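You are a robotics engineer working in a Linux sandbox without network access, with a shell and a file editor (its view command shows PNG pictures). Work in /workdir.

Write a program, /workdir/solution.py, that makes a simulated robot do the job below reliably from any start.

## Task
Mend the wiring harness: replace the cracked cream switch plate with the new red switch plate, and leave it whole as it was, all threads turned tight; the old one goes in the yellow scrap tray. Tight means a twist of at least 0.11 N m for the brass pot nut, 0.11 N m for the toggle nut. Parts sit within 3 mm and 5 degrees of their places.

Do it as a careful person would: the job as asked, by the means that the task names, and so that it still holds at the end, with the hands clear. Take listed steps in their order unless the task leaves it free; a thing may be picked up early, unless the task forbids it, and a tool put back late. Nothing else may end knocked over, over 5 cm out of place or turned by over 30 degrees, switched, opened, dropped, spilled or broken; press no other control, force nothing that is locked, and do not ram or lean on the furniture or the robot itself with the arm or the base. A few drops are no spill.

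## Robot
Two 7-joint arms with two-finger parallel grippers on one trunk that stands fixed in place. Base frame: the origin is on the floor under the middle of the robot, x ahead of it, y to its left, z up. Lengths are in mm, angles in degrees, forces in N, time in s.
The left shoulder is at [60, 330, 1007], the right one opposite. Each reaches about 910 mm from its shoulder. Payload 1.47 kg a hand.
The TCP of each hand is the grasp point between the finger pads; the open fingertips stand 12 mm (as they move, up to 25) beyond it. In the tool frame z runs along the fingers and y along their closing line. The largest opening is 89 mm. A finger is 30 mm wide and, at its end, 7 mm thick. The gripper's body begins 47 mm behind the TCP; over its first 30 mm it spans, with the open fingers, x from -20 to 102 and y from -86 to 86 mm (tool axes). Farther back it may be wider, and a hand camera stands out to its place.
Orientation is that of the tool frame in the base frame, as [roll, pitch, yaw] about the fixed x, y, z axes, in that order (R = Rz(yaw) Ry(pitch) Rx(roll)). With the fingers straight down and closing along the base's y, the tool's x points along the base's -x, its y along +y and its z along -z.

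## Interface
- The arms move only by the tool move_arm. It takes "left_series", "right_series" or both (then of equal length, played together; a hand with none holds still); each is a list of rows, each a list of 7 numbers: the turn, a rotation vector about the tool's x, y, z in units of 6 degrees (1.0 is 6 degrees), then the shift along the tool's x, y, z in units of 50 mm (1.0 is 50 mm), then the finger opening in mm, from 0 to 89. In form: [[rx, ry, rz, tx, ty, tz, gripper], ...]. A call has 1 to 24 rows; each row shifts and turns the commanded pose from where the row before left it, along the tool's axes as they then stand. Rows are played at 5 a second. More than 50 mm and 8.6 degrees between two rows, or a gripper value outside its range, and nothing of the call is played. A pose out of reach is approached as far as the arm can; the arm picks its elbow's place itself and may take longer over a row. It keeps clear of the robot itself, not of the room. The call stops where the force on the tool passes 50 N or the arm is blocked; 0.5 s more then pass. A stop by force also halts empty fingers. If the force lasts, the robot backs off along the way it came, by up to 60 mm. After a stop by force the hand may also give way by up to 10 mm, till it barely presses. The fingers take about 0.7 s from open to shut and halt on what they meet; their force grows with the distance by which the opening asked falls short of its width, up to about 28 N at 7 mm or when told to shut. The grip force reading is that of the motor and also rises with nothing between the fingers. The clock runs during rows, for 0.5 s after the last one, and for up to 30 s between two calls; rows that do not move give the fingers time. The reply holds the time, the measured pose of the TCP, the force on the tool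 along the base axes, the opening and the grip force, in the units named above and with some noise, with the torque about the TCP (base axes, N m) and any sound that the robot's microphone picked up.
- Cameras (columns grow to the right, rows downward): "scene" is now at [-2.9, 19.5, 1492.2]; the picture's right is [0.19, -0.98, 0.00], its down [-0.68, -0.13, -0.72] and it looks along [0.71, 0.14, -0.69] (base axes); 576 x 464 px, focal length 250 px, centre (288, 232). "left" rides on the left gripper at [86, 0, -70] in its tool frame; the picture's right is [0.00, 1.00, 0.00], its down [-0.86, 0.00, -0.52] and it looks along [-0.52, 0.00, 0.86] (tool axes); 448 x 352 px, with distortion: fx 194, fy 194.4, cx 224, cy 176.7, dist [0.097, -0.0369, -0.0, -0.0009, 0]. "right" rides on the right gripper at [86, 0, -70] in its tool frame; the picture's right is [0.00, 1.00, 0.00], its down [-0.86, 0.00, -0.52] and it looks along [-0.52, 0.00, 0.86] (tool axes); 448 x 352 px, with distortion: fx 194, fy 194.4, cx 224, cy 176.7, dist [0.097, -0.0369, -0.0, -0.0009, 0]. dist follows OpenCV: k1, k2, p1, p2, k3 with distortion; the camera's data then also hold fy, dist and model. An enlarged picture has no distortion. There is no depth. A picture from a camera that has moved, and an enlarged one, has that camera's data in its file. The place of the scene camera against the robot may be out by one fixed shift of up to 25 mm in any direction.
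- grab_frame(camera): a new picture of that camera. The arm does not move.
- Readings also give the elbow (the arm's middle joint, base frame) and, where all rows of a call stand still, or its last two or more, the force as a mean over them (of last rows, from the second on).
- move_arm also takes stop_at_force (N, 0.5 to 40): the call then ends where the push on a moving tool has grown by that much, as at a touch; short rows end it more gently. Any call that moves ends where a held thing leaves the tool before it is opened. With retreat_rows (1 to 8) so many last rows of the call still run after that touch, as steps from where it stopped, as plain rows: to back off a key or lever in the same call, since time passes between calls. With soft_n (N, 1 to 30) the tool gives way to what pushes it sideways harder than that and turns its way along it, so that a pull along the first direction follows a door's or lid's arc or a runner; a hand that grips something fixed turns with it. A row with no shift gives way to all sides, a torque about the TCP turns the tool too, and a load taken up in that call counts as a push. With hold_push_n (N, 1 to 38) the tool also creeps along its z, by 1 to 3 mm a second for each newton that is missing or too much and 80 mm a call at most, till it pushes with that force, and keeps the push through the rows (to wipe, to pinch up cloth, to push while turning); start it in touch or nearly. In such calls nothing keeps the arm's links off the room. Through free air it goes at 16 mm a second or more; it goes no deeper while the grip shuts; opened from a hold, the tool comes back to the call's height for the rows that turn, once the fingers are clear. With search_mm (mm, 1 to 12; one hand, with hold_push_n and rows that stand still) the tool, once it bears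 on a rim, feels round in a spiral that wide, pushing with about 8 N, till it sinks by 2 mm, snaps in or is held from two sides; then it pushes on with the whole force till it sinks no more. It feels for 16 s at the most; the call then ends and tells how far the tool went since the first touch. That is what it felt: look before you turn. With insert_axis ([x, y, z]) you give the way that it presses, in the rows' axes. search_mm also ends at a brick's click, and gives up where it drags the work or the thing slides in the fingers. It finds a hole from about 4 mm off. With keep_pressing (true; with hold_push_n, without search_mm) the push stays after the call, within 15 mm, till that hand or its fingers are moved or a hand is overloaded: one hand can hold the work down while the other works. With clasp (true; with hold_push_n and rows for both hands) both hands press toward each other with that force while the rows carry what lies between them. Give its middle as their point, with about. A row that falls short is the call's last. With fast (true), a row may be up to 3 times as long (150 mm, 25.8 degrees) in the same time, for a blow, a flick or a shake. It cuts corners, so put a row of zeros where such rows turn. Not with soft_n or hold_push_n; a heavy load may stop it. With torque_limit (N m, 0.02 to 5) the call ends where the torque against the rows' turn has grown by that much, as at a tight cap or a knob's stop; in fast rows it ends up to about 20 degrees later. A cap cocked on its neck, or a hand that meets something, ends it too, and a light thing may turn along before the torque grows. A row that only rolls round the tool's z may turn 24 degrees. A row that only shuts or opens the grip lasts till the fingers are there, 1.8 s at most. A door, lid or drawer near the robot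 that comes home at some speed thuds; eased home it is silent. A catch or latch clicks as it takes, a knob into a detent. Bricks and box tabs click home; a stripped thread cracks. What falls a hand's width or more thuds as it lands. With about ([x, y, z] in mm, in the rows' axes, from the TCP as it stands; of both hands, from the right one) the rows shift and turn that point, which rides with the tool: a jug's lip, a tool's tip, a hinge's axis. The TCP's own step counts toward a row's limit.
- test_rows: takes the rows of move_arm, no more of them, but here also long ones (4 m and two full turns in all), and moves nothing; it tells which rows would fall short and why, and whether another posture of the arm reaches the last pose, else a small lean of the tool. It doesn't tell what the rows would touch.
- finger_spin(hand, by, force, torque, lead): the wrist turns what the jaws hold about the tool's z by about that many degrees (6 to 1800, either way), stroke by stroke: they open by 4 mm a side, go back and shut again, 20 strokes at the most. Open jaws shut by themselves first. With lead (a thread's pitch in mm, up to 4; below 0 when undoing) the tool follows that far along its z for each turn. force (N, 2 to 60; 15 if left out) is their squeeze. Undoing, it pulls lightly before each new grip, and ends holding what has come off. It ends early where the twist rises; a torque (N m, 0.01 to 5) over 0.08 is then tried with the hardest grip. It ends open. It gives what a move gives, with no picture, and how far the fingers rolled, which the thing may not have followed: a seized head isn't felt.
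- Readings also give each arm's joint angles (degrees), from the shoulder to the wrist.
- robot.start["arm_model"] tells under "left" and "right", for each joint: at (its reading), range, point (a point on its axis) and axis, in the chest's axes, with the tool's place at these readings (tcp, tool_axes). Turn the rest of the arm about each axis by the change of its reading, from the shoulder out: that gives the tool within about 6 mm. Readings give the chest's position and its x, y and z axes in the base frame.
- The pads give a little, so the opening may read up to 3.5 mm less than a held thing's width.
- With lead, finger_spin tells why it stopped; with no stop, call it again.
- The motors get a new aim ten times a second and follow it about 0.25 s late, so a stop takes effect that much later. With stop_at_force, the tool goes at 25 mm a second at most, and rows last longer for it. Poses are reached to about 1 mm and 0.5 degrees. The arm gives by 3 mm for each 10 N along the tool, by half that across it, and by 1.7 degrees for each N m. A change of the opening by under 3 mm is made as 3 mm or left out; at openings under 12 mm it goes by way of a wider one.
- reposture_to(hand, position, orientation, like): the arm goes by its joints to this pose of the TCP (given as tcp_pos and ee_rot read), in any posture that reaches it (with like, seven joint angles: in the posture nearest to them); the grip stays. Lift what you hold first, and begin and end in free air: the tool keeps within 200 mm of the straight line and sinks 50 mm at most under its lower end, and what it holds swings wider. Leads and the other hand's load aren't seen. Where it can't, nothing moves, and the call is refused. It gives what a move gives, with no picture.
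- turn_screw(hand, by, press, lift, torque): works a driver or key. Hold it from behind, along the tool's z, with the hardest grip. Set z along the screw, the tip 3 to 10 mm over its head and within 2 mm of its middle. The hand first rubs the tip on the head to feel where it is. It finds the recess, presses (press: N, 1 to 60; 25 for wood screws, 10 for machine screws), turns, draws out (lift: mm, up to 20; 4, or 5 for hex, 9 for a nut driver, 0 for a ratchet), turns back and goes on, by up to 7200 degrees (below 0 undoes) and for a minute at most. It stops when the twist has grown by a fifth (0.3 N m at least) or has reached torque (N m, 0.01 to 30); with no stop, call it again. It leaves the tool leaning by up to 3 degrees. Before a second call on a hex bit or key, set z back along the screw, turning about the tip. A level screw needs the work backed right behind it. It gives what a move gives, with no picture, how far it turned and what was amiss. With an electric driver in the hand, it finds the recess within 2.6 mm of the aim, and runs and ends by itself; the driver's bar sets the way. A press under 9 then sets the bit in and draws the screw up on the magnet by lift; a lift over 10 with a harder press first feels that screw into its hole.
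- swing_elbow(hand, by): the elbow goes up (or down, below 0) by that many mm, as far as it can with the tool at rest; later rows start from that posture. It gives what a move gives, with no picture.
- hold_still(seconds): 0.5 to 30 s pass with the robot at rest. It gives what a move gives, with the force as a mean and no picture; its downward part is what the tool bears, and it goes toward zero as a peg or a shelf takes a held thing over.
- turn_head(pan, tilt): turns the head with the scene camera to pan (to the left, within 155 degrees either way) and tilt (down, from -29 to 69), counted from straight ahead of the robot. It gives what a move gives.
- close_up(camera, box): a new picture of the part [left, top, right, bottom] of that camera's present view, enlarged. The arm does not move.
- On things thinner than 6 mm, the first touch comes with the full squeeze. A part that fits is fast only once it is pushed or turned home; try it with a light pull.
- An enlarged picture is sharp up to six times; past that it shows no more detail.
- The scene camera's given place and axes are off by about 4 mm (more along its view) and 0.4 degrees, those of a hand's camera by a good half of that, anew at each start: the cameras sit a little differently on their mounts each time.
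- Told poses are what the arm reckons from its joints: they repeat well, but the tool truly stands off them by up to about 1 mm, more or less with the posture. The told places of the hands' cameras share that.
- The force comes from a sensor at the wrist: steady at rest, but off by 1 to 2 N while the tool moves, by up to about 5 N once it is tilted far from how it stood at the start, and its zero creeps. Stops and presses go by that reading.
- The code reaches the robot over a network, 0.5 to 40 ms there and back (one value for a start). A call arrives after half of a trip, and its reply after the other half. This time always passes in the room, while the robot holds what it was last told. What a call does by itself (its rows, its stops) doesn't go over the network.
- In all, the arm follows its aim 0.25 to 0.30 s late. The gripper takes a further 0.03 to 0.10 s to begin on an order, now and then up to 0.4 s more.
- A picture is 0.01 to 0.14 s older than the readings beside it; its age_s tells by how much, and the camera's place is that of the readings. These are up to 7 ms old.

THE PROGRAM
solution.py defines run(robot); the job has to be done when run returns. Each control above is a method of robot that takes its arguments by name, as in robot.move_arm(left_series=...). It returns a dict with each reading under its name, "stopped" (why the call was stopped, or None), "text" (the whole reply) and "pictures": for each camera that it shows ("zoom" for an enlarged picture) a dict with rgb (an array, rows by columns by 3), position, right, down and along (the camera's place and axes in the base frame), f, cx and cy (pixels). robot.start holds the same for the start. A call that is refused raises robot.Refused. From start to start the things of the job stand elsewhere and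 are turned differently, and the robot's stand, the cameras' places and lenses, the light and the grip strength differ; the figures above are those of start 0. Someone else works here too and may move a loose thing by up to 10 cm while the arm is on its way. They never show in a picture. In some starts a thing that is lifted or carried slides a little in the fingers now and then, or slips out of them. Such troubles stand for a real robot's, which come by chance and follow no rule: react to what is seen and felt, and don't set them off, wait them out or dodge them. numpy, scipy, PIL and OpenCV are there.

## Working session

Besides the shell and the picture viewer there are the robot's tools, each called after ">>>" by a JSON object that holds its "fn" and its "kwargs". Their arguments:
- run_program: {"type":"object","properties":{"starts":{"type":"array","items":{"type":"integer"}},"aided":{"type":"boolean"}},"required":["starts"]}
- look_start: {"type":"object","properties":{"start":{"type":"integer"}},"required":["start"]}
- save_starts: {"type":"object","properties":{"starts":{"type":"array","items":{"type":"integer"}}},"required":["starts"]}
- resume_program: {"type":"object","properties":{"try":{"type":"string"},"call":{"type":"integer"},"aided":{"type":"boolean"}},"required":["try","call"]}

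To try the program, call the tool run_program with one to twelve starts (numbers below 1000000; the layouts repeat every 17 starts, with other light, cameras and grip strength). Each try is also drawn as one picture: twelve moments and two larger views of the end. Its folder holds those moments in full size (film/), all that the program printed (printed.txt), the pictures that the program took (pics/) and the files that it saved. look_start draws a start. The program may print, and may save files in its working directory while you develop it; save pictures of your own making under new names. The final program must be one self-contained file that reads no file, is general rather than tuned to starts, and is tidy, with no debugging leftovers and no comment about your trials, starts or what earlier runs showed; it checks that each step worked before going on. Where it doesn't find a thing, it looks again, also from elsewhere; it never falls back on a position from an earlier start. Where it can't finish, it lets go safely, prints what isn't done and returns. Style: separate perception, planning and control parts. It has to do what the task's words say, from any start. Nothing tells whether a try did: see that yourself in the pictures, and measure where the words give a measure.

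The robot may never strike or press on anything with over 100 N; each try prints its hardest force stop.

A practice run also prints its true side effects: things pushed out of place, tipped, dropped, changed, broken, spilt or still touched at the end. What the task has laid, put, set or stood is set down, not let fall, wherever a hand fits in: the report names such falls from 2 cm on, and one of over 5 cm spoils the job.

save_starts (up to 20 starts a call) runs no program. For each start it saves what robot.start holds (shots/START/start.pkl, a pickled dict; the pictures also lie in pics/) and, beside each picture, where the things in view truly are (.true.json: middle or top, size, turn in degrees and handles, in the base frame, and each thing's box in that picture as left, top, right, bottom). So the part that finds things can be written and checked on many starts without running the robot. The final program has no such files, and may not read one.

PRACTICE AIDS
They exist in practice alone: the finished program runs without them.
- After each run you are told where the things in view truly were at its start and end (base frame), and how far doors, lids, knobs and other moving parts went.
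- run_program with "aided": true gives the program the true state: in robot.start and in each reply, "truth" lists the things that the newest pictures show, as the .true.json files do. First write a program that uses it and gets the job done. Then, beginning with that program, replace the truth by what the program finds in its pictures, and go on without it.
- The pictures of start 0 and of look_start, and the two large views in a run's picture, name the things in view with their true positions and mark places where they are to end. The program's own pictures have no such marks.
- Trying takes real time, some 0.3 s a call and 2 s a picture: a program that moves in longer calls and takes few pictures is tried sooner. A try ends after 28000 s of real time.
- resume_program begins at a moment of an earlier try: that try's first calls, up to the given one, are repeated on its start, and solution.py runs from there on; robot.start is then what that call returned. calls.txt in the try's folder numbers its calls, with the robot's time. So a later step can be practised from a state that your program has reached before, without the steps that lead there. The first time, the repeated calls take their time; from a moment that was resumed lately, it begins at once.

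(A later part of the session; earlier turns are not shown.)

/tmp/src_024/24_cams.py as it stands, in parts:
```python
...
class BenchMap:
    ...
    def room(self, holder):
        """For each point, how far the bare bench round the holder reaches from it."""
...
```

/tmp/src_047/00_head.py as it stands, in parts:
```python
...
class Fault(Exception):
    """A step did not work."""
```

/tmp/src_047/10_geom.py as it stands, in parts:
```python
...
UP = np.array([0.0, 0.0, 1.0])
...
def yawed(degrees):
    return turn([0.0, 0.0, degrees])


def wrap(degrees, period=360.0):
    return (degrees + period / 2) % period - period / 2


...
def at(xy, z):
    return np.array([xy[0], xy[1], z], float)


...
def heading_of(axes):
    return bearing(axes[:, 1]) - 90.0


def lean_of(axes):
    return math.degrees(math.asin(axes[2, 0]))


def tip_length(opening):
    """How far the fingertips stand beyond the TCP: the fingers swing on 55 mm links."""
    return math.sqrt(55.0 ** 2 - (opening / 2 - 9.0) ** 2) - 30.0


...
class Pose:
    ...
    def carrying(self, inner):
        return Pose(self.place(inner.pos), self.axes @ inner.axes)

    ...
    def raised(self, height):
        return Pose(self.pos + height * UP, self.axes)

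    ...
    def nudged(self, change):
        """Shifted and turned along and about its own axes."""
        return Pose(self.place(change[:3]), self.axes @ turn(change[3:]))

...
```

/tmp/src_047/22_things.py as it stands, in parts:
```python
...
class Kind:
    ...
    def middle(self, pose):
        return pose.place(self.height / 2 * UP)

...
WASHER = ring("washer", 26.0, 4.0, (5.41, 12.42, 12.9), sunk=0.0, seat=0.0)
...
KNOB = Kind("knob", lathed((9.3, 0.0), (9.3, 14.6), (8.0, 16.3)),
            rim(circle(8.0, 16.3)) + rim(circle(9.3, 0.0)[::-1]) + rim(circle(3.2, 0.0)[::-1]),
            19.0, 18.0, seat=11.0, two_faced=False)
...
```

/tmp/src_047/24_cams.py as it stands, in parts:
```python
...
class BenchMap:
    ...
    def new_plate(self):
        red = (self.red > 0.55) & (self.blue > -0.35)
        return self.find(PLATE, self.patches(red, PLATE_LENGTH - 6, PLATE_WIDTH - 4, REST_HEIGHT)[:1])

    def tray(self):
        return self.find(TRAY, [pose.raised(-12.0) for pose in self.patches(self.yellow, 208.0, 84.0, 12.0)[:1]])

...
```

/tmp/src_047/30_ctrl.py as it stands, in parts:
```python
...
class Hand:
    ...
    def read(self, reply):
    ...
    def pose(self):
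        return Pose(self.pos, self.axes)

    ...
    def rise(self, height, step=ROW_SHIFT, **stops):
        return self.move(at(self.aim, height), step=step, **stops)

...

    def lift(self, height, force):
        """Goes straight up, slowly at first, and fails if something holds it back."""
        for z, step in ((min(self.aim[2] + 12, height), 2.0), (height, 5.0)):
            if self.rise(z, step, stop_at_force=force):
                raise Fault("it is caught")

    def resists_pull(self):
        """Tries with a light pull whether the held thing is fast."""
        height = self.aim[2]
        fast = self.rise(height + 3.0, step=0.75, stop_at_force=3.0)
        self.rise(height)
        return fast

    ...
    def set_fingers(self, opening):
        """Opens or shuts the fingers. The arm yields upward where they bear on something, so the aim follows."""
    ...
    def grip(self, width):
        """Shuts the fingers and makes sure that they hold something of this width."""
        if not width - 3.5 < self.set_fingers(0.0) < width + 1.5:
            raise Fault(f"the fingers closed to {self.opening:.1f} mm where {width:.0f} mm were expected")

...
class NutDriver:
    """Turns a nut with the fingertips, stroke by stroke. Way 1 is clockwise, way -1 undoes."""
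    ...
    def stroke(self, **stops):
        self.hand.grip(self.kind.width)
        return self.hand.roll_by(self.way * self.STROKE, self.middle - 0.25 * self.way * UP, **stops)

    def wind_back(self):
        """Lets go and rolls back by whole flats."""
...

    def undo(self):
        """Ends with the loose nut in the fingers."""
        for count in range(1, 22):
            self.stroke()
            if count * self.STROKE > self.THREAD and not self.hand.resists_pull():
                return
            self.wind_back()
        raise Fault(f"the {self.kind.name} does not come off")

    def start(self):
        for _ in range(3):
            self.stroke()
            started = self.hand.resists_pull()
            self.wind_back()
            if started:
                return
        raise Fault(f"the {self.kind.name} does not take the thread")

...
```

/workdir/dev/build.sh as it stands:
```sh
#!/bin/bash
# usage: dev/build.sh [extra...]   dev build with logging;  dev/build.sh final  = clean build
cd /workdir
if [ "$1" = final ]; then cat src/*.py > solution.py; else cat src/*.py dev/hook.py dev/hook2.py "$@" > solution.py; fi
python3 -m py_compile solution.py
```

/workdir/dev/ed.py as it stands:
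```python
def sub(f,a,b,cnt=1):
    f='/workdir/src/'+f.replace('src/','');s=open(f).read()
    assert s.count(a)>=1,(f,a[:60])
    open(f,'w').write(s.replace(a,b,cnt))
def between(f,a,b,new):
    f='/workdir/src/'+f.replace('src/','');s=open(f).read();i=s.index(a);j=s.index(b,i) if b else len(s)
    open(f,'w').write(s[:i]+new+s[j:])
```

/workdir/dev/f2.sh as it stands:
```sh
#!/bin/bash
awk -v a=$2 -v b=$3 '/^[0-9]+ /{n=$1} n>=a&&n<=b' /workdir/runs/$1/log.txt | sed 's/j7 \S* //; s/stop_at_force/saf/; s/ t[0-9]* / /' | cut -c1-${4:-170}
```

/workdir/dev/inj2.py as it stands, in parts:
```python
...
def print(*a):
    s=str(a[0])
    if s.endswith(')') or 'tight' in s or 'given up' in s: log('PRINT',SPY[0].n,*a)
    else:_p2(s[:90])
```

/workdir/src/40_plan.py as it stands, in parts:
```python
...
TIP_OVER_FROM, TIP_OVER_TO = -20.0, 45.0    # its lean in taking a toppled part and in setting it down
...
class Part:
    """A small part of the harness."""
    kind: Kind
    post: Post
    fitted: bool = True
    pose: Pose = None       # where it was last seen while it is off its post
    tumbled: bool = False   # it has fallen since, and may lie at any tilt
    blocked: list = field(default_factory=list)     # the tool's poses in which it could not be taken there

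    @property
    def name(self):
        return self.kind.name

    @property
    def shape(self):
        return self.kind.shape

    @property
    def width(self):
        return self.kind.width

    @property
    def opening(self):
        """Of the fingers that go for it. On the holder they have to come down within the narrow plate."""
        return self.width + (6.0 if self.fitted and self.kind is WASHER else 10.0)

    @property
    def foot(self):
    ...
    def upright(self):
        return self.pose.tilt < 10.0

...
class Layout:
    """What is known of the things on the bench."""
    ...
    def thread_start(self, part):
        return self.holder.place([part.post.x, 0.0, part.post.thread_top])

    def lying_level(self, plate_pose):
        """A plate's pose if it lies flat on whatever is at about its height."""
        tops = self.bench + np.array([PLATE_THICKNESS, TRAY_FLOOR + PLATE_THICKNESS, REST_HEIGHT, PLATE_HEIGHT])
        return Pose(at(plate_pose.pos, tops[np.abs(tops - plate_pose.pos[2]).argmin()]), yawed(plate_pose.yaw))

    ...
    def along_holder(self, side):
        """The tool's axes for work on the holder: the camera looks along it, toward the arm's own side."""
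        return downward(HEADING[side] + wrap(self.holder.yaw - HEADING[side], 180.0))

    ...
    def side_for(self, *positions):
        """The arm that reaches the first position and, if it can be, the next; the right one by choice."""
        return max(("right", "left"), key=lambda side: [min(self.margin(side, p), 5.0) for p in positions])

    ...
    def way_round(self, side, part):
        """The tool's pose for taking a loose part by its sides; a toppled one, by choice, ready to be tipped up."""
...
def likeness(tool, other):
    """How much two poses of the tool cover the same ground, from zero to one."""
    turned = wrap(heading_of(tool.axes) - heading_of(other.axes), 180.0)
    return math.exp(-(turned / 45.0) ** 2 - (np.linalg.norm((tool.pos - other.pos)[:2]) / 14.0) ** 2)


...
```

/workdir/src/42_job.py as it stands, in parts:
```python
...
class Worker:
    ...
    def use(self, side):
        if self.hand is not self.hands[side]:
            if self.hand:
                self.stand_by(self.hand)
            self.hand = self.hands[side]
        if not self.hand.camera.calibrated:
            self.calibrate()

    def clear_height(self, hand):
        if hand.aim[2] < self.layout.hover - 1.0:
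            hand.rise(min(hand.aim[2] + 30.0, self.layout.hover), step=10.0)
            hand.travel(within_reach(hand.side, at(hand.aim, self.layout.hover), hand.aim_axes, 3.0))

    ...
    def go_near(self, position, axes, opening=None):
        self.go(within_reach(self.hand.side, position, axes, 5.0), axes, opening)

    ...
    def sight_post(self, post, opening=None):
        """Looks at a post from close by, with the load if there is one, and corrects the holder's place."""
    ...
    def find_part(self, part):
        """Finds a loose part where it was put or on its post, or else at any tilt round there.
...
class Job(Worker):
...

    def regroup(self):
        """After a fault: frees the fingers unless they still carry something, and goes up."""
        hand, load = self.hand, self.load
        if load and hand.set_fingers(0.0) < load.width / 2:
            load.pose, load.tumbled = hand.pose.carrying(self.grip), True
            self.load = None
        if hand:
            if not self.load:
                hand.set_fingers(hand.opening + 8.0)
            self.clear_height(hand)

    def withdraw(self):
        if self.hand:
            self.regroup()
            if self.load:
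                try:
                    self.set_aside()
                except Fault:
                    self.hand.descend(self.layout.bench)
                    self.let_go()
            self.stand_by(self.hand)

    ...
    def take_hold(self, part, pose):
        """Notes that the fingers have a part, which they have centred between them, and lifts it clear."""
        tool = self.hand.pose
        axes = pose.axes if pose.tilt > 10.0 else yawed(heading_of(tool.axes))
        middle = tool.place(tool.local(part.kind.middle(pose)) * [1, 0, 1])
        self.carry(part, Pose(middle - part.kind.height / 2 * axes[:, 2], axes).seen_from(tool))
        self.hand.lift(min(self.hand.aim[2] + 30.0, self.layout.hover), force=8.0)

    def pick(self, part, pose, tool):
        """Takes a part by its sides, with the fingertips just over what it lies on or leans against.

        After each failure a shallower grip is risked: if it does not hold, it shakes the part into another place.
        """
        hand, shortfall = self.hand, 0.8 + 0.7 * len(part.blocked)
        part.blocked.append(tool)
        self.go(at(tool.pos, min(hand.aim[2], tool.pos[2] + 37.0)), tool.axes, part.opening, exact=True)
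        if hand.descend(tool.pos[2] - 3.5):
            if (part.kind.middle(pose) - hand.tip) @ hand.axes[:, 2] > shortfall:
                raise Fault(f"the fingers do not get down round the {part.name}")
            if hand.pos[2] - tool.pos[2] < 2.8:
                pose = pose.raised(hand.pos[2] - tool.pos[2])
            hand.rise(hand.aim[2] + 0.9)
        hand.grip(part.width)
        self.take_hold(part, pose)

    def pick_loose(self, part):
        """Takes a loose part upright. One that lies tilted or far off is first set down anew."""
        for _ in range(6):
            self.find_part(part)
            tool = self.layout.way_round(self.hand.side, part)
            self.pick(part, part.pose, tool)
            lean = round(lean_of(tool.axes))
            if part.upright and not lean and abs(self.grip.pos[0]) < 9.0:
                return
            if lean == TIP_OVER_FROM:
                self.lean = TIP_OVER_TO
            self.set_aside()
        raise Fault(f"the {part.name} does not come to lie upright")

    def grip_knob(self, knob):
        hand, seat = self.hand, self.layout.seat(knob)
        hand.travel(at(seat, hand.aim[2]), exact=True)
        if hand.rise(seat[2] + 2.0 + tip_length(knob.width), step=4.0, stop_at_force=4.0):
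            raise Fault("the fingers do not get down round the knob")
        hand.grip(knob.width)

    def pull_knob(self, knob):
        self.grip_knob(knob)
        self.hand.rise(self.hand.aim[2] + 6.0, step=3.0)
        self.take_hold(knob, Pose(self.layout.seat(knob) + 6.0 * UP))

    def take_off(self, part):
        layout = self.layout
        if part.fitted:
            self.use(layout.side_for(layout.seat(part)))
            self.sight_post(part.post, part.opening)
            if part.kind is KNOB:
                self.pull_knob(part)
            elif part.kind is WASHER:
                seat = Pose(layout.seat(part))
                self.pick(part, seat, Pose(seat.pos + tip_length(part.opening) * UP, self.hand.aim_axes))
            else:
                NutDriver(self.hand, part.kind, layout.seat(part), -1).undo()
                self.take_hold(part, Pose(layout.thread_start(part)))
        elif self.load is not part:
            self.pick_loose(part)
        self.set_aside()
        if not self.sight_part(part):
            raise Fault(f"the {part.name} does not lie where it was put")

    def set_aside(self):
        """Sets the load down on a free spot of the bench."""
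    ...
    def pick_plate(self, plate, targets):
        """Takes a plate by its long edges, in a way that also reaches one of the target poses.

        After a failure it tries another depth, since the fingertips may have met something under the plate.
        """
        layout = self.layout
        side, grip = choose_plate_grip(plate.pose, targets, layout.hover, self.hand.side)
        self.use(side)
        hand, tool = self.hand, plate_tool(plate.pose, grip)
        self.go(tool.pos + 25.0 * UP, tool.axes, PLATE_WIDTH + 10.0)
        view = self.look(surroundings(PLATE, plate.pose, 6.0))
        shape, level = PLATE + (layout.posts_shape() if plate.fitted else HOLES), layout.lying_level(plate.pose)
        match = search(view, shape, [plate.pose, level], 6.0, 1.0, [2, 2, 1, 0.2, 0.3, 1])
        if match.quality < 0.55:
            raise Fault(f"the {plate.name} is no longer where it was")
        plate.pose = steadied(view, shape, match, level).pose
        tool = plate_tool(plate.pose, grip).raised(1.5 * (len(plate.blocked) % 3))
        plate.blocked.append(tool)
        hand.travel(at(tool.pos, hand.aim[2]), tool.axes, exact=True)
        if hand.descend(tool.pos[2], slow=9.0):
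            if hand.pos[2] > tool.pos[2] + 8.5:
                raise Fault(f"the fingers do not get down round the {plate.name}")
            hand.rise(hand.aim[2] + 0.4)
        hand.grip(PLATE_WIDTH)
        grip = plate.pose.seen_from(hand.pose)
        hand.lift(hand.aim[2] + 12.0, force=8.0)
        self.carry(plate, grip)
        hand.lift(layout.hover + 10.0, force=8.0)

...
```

```bash
cd /workdir; cp -r src /tmp/src_050; cat > /tmp/e.py <<'EOF'
exec(open('/workdir/dev/ed.py').read())
# control
between('30_ctrl.py','    def lift(self, height, force):','    def resists_pull','''    def comes_up(self, height):
        """Goes straight up, slowly at first, and tells whether nothing held it back."""
        stretches = ((min(self.aim[2] + 12, height), 2.0), (height, 5.0))
        return not any(self.rise(z, step, stop_at_force=8.0) for z, step in stretches)

    def lift(self, height):
        if not self.comes_up(height):
            raise Fault("it is caught")

''')
between('30_ctrl.py','    def undo(self):','    def start(self)','''    def undo(self, at_least):
        """Turns at least that far, and ends with the loose nut in the fingers."""
        for count in range(1, 22):
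            self.stroke()
            if count * self.STROKE > at_least and not self.hand.resists_pull():
                return
            self.wind_back()
        raise Fault(f"the {self.kind.name} does not come off")

''')
# plan
between('40_plan.py','''    @property
    def opening(self):''','''    @property
    def foot(self):''','''    @property
    def opening(self):
        """Of the fingers that go for it."""
        return self.width + 10.0

    @property
    def post_opening(self):
        """The same on the holder, where they have to come down within the narrow plate."""
        return self.width + 6.0 if self.kind is WASHER else self.opening

''')
sub('40_plan.py','''    def lying_level(self, plate_pose):''','''    def is_on_post(self, part):
        """Tells whether a loose part has fallen back onto its own post."""
        offset = part.kind.middle(part.pose) - self.seat(part)
        return np.linalg.norm(offset[:2]) < 5.0 and offset[2] > -4.0

    def lying_level(self, plate_pose):''')
# job
between('42_job.py','    def regroup(self):','    def withdraw','''    def regroup(self):
        """After a fault: frees the fingers unless they carry something that comes along freely, and goes up."""
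        hand, load = self.hand, self.load
        if load and (hand.set_fingers(0.0) < load.width / 2 or not hand.comes_up(self.clear_level(hand))):
            load.pose, load.tumbled = hand.pose.carrying(self.grip), True
            self.load = None
        if hand:
            if not self.load:
                hand.set_fingers(hand.opening + 8.0)
            self.clear_height(hand)

''')
sub('42_job.py','''    def clear_height(self, hand):
        if hand.aim[2] < self.layout.hover - 1.0:
            hand.rise(min(hand.aim[2] + 30.0, self.layout.hover), step=10.0)
''','''    def clear_level(self, hand):
        """The height at which a hand and its load are clear of what they were among."""
        return hand.aim[2] + np.clip(self.layout.hover - hand.aim[2], 0.0, 30.0)

    def clear_height(self, hand):
        if hand.aim[2] < self.layout.hover - 1.0:
            hand.rise(self.clear_level(hand), step=10.0)
''')
sub('42_job.py','self.hand.lift(min(self.hand.aim[2] + 30.0, self.layout.hover), force=8.0)','self.hand.lift(self.clear_level(self.hand))')
sub('42_job.py','hand.lift(hand.aim[2] + 12.0, force=8.0)','hand.lift(hand.aim[2] + 12.0)')
sub('42_job.py','hand.lift(layout.hover + 10.0, force=8.0)','hand.lift(layout.hover + 10.0)')
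sub('42_job.py','def pick(self, part, pose, tool):','def pick(self, part, pose, tool, opening):')
sub('42_job.py','tool.pos[2] + 37.0)), tool.axes, part.opening, exact=True)','tool.pos[2] + 37.0)), tool.axes, opening, exact=True)')
between('42_job.py','    def pick_loose(self, part):','    def grip_knob','''    def pick_loose(self, part):
        """Takes a loose part upright. One that lies tilted, far off or on its post is first set down anew."""
        layout = self.layout
        for _ in range(6):
            self.find_part(part)
            if layout.is_on_post(part):
                seat = at(part.pose.pos, layout.seat(part)[2])
                self.use(layout.side_for(seat))
                self.go_near(at(seat, layout.hover), layout.along_holder(self.hand.side), part.post_opening)
                self.pull_off(part, seat)
            else:
                tool = layout.way_round(self.hand.side, part)
                self.pick(part, part.pose, tool, part.opening)
                lean = round(lean_of(tool.axes))
                if part.upright and not lean and abs(self.grip.pos[0]) < 9.0:
                    return
                if lean == TIP_OVER_FROM:
                    self.lean = TIP_OVER_TO
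            self.set_aside()
        raise Fault(f"the {part.name} does not come to lie upright")

''')
between('42_job.py','    def pull_knob(self, knob):','        elif self.load is not part:\n            self.pick_loose(part)\n        self.set_aside()','''    def pull_off(self, part, seat):
        """Takes a part off the post over which the hand stands."""
        hand = self.hand
        if part.kind is KNOB:
            self.grip_knob(part)
            hand.rise(hand.aim[2] + 6.0, step=3.0)
            self.take_hold(part, Pose(seat + 6.0 * UP))
        elif part.kind is WASHER:
            tool = Pose(seat + tip_length(part.post_opening) * UP, hand.aim_axes)
            self.pick(part, Pose(seat), tool, part.post_opening)
        else:
            NutDriver(hand, part.kind, seat, -1).undo(NutDriver.THREAD if part.fitted else 0.0)
            self.take_hold(part, Pose(self.layout.thread_start(part)))

    def take_off(self, part):
        layout = self.layout
        if part.fitted:
            self.use(layout.side_for(layout.seat(part)))
            self.sight_post(part.post, part.post_opening)
            self.pull_off(part, layout.seat(part))
''')
sub('42_job.py','''            self.sight_post(part.post, part.opening)
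        if part.kind is KNOB:
            self.press_knob''','''            self.sight_post(part.post, part.post_opening)
        if part.kind is KNOB:
            self.press_knob''')
EOF
python3 /tmp/e.py; grep -n "pull_knob\|\.lift(\|\.opening" src/42_job.py | cut -c1-150
cat > dev/gap.py <<'EOF'
exec(open('/workdir/dev/lib.py').read())
exec(open('/workdir/src/40_plan.py').read())
L=Layout()
L.holder=Pose(np.array([639.4,-11.3,943.84]),yawed(90.2));L.tray=Pose(np.array([682.35,174.78,899.84]),yawed(6.4))
L.board=Pose(np.array([701.27,-189.43,907.84]),yawed(0));pl=Pose(np.array([722.,-8,916.8]),yawed(86));L.rest=pl.nudged([0,-26,-17,0,0,0])
L.old_plate.fitted=False;L.old_plate.pose=L.tray.raised(6);L.new_plate.fitted=True
L.spots=np.zeros((1,3));L.covered=np.zeros(1,bool)
for p,xy in zip(L.knobs+L.nuts,((699,-323),(648,-322),(646.2,-128.24),(702,-372),(578,-78))):
    p.fitted=False;p.pose=Pose(at(xy,900.7))
part=L.nuts[0]
bt=Layout.best_tool
def show(side,part,tools,room,merits):
    t=bt(side,part,tools,room,merits)
    o=np.argsort(-np.where(room > 1.5, room / 2 + merits, 3 * room - 6.0 + np.minimum(merits, 0.0)))[:10]
    if not part.blocked:
      for k in o: print(tools[k].pos,'head %.0f lean %.0f room %.1f merit %.1f'%(heading_of(tools[k].axes),lean_of(tools[k].axes),room[k],merits[k]))
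    print('->',t.pos,heading_of(t.axes),lean_of(t.axes));return t
Layout.best_tool=staticmethod(show)
for i in range(6): part.blocked.append(L.way_round('right',part))
EOF
python3 dev/gap.py
```

```text
243:        self.go_near(at(position, layout.hover if near_holder else position[2] + 60.0), axes, part.opening)
413:                hand.set_fingers(hand.opening + 8.0)
440:        self.hand.lift(self.clear_level(self.hand))
471:                self.pick(part, part.pose, tool, part.opening)
595:        hand.set_fingers(knob.opening)
599:        hand.set_fingers(knob.opening)
628:        hand.lift(hand.aim[2] + 12.0)
630:        hand.lift(layout.hover + 10.0)
[ 646.2  -128.24  925.52] head -90 lean 0 room -0.4 merit -0.0
[ 646.2  -128.24  925.52] head -270 lean 0 room -0.4 merit -0.0
[ 646.2  -128.13  929.53] head -270 lean 25 room 0.6 merit -7.0
[ 646.2  -128.35  929.53] head -90 lean 25 room 0.2 merit -7.0
[ 646.17 -128.13  929.53] head -255 lean 25 room -1.2 merit -7.0
[ 646.2  -128.24  925.52] head -75 lean 0 room -3.6 merit -0.0
[ 646.2  -128.24  925.52] head -255 lean 0 room -3.6 merit -0.0
[ 646.2  -128.24  925.52] head -240 lean 0 room -3.6 merit -0.0
[ 646.2  -128.24  925.52] head -60 lean 0 room -3.6 merit -0.0
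[ 646.23 -128.35  929.53] head -75 lean 25 room -1.3 merit -7.0
-> [ 646.2  -128.24  925.52] -89.80000000000003 0.0
-> [ 646.2  -128.24  925.52] -89.80000000000003 0.0
-> [ 646.2  -128.24  925.52] -89.80000000000003 0.0
-> [ 646.2  -128.24  925.52] -89.80000000000003 0.0
-> [ 646.2  -128.24  925.52] -89.80000000000003 0.0
-> [ 651.41 -131.22  925.52] -29.80000000000004 0.0
```

```bash
cd /workdir; cat > /tmp/e.py <<'EOF'
exec(open('/workdir/dev/ed.py').read())
between('40_plan.py','def likeness(tool, other):','def plate_grip','''def likeness(tool, other):
    """How much two poses of the tool cover the same ground, from zero to one."""
    turned = wrap(heading_of(tool.axes) - heading_of(other.axes), 180.0)
    leant = math.degrees(np.linalg.norm(tool.axes[:, 2] - other.axes[:, 2]))
    shifted = np.linalg.norm((tool.pos - other.pos)[:2])
    return math.exp(-(turned / 45.0) ** 2 - (leant / 20.0) ** 2 - (shifted / 14.0) ** 2)


''')
EOF
python3 /tmp/e.py; python3 dev/gap.py | tail -6; dev/f2.sh 050_start1 880 915 170 | head -70; dev/f2.sh 050_start4 614 628 170
```

```text
-> [ 646.2  -128.24  925.52] -89.80000000000003 0.0
-> [ 646.2  -128.24  925.52] -89.80000000000003 0.0
-> [ 646.2  -128.35  929.53] -89.80000000000003 25.0
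-> [ 646.2  -128.13  929.53] -269.8 25.0
-> [ 646.2  -128.24  925.52] -89.80000000000003 0.0
-> [ 646.2  -128.35  929.53] -89.80000000000003 25.0
880 pic right
  SEE sight_part search [ 441.58 -328.44  900.13] yaw 0.0 [0. 0. 0.] q0.95
881 r2  [441.6, -328.5, 960.4] [179.9, -0.1, 88.9] F [0.2, 0.1, 0.6] Tz 0.01 op 28.1 0.1
882 r reposture_to  [441.6, -328.5, 960.3] [179.9, -0.1, 88.9] F [0.1, 0.0, 0.6] Tz 0.02 op 28.1 0.1
883 r11 {'saf': 3.0} [441.6, -328.9, 927.8] [179.9, -0.1, 88.9] F [0.3, 0.1, 0.5] Tz 0.02 op 28.1 0.0
884 r7 {'saf': 2.0} [441.5, -328.7, 925.2] [179.9, -0.1, 88.9] F [0.3, 0.0, 0.8] Tz 0.03 op 28.1 0.1
     >> stopped in row 5 (right hand): touch
885 r1  [441.6, -328.7, 926.2] [179.9, -0.1, 88.9] F [0.2, 0.0, 0.5] Tz 0.01 op 28.1 0.0
886 r1  [441.7, -328.7, 926.2] [179.9, -0.1, 88.9] F [0.5, -0.1, 0.6] Tz 0.03 op 18.7 27.1
887 r6 {'saf': 8.0} [441.6, -328.8, 937.5] [179.8, -0.1, 88.9] F [0.2, 0.0, 0.2] Tz 0.01 op 18.7 27.4
     TRUTH domkno[442,-330,921]/-90/0
888 r4 {'saf': 8.0} [441.3, -328.8, 955.7] [179.8, -0.1, 88.9] F [0.2, 0.0, -0.1] Tz 0.01 op 18.7 26.9
     TRUTH domkno[442,-330,939]/-90/0
889 r3  [441.1, -329.0, 985.9] [179.8, -0.1, 88.9] F [0.0, 0.1, 0.0] Tz 0.02 op 18.7 27.2
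     TRUTH domkno[441,-330,969]/-90/0
890 r2  [441.1, -328.9, 1006.3] [179.9, -0.1, 88.9] F [0.3, 0.0, 0.1] Tz 0.01 op 18.7 27.4
     TRUTH domkno[441,-330,989]/-90/0
891 r8  [425.5, -77.4, 1007.3] [179.8, -0.1, 88.9] F [0.1, -0.1, 0.0] Tz 0.01 op 18.7 26.9
     TRUTH domkno[426,-78,990]/-90/0
892 pic right
  SEE look held_pose [ 0.08  1.2  25.87] yaw 180.0 [ 0.09  0.73 -0.  ] q0.80
  SEE sight_post search [428.92 -13.82 944.04] yaw 88.7 [ 0.  0. -0.] q0.86
893 r2  [427.0, -66.7, 1006.9] [179.9, 0.6, 88.8] F [0.2, 0.0, 0.0] Tz 0.02 op 18.7 26.8
     TRUTH domkno[427,-68,990]/-90/1
894 r reposture_to  [426.8, -66.9, 1007.0] [179.9, 0.6, 88.8] F [0.2, 0.1, 0.0] Tz 0.02 op 18.7 27.5
895 r1  [426.8, -68.0, 1006.8] [179.9, 0.6, 88.8] F [0.2, 0.2, 0.3] Tz 0.02 op 23.3 0.0
     TRUTH domkno[227,-163,251]/-89/14
896 r1  [426.8, -68.0, 1006.7] [179.9, 0.6, 88.8] F [0.2, 0.2, 0.3] Tz 0.02 op 0.0 20.9
     >> heard: thud, thud
     TRUTH domkno[-31,-399,9]/-142/87
PRINT 896 put back a knob: (over 16)
897 r1  [426.8, -68.0, 1006.8] [179.9, 0.6, 88.8] F [0.2, 0.3, 0.3] Tz 0.03 op 0.0 21.7
     TRUTH domkno[-29,-399,9]/-143/90
898 r1  [426.8, -68.0, 1006.8] [179.9, 0.6, 88.8] F [0.2, 0.2, 0.3] Tz 0.02 op 7.9 0.0
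899 r2  [427.5, -77.8, 1007.1] [-180.0, -0.1, 88.8] F [0.1, 0.0, 0.4] Tz 0.02 op 88.8 0.0
900 pic right
  SEE sight_part_on_post search [428.76 -67.74 955.3 ] yaw 0.0 [ 1.34  0.36 -0.  ] q0.28
901 r3  [428.2, -123.5, 1032.4] [179.8, -0.2, 89.9] F [0.2, 0.2, 0.3] Tz 0.02 op 88.8 0.1
902 pic right
  ALIKE 902 8s [427 -76 903]/0/0.88 [427  -8 903]/0/0.87 [438 -47 936]/0/0.69 [413 -47 903]/0/0.65 [ 425 -135  936]/0/0.64 [ 464 -133  936]/0/0.54
903 r18  [439.5, -48.2, 1006.4] [179.8, -0.1, -41.3] F [0.1, -0.1, 0.3] Tz 0.02 op 88.8 0.1
904 pic right
905 r12  [439.7, -48.4, 1006.6] [179.8, 0.0, 38.8] F [0.3, 0.1, 0.4] Tz 0.02 op 88.8 0.0
906 pic right
  LOC 906 knob [439.95 -53.16 972.  ] tilt 43 dir 178 q0.38
907 r14  [414.7, -46.4, 1006.6] [179.8, -0.1, 138.6] F [0.3, 0.0, 0.4] Tz 0.01 op 88.8 0.0
908 pic right
909 r10  [415.1, -46.9, 1006.6] [179.9, 0.0, 68.8] F [0.3, 0.0, 0.3] Tz 0.01 op 88.8 0.2
910 pic right
  LOC 910 knob [419.23 -46.78 942.41] tilt 45 dir 157 q0.23
911 r17  [425.3, -155.7, 1006.6] [-179.8, 0.0, -51.8] F [0.3, 0.1, 0.4] Tz 0.01 op 88.8 0.0
912 pic right
913 r24  [425.7, -155.8, 1006.6] [180.0, -0.1, 135.2] F [0.3, 0.0, 0.4] Tz 0.01 op 88.8 0.0
914 r4  [425.6, -155.6, 1006.7] [-180.0, -0.1, 158.3] F [0.1, 0.1, 0.4] Tz 0.02 op 88.8 0.1
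915 pic right
  LOC 915 knob [ 425.65 -160.78  906.45] tilt 42 dir -125 q0.34
614 r4  [490.4, -136.3, 1008.0] [180.0, -0.1, -120.5] F [0.5, 1.0, -0.3] Tz 0.0 op 88.7 0.0
615 pic right
616 r11  [490.5, -136.3, 1008.0] [-179.9, 0.1, -40.7] F [0.1, 0.6, -0.1] Tz 0.0 op 88.7 0.0
617 pic right
  LOC 617 brass pot nut [ 490.7  -130.22  949.48] tilt 21 dir -86 q0.93
618 r18  [490.9, -130.6, 1007.9] [-179.9, -0.2, 93.5] F [0.2, 0.3, 0.0] Tz 0.0 op 26.8 0.0
619 r2  [490.9, -130.9, 1006.6] [-179.9, -0.2, 93.4] F [0.3, 0.5, -0.1] Tz 0.0 op 26.8 0.0
620 r reposture_to  [490.9, -130.4, 1005.8] [-179.9, -0.2, 93.4] F [0.5, 0.4, 0.2] Tz 0.0 op 26.8 0.0
621 r12 {'saf': 3.0} [490.7, -130.1, 971.5] [-179.9, -0.1, 93.4] F [0.4, 0.7, 0.1] Tz 0.01 op 26.8 0.0
622 r7 {'saf': 2.0} [491.0, -130.3, 969.8] [-179.9, -0.2, 93.4] F [0.2, 0.5, 0.6] Tz 0.0 op 26.8 0.0
     >> stopped in row 5 (right hand): touch
623 r1  [490.9, -130.2, 970.8] [-179.9, -0.2, 93.4] F [0.2, 0.6, 0.1] Tz 0.0 op 26.8 0.1
624 r1  [490.7, -130.8, 970.7] [-179.8, -0.1, 93.4] F [-1.2, -1.4, 0.5] Tz 0.04 op 24.3 26.0
     TRUTH drewas[490,-114,946]/180/0 potnut[492,-131,949]/25/161
PRINT 624 put back a brass pot nut: the fingers closed to 24.3 mm where 17 mm were expected
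625 r1  [490.6, -129.8, 970.5] [-179.8, -0.1, 93.4] F [0.6, 0.5, -0.1] Tz 0.0 op 32.5 0.0
     TRUTH potnut[491,-131,949]/25/161
626 r3  [490.5, -129.9, 1000.4] [-179.9, -0.1, 93.4] F [0.6, 0.4, -0.1] Tz 0.0 op 32.5 0.1
627 r2  [490.3, -129.7, 1007.0] [-179.8, -0.1, 93.4] F [0.4, 0.7, 0.0] Tz 0.0 op 32.5 0.0
628 r2  [490.0, -124.3, 1006.8] [-179.8, -0.1, 90.3] F [0.4, 0.7, 0.0] Tz 0.0 op 88.7 0.0
```

```bash
cd /workdir; dev/build.sh dev/inj2.py && python3 dev/lint.py | head
```

```text
unused ['snap', '_att']
guarded 2070 undefined ['traceback'] unused []
print 2125 undefined ['traceback'] unused []
take_hold 2150 undefined [] unused ['height', 'force']
move 854 undefined ['ROW_TURN', 'ROW_SHIFT'] unused []
travel 876 undefined ['ROW_SHIFT'] unused []
rise 900 undefined ['ROW_SHIFT'] unused []
roll_by 946 undefined ['ROW_ROLL'] unused []
__getattr__ 2039 undefined [] unused ['c']
run 2071 undefined ['traceback', 'f'] unused []
```

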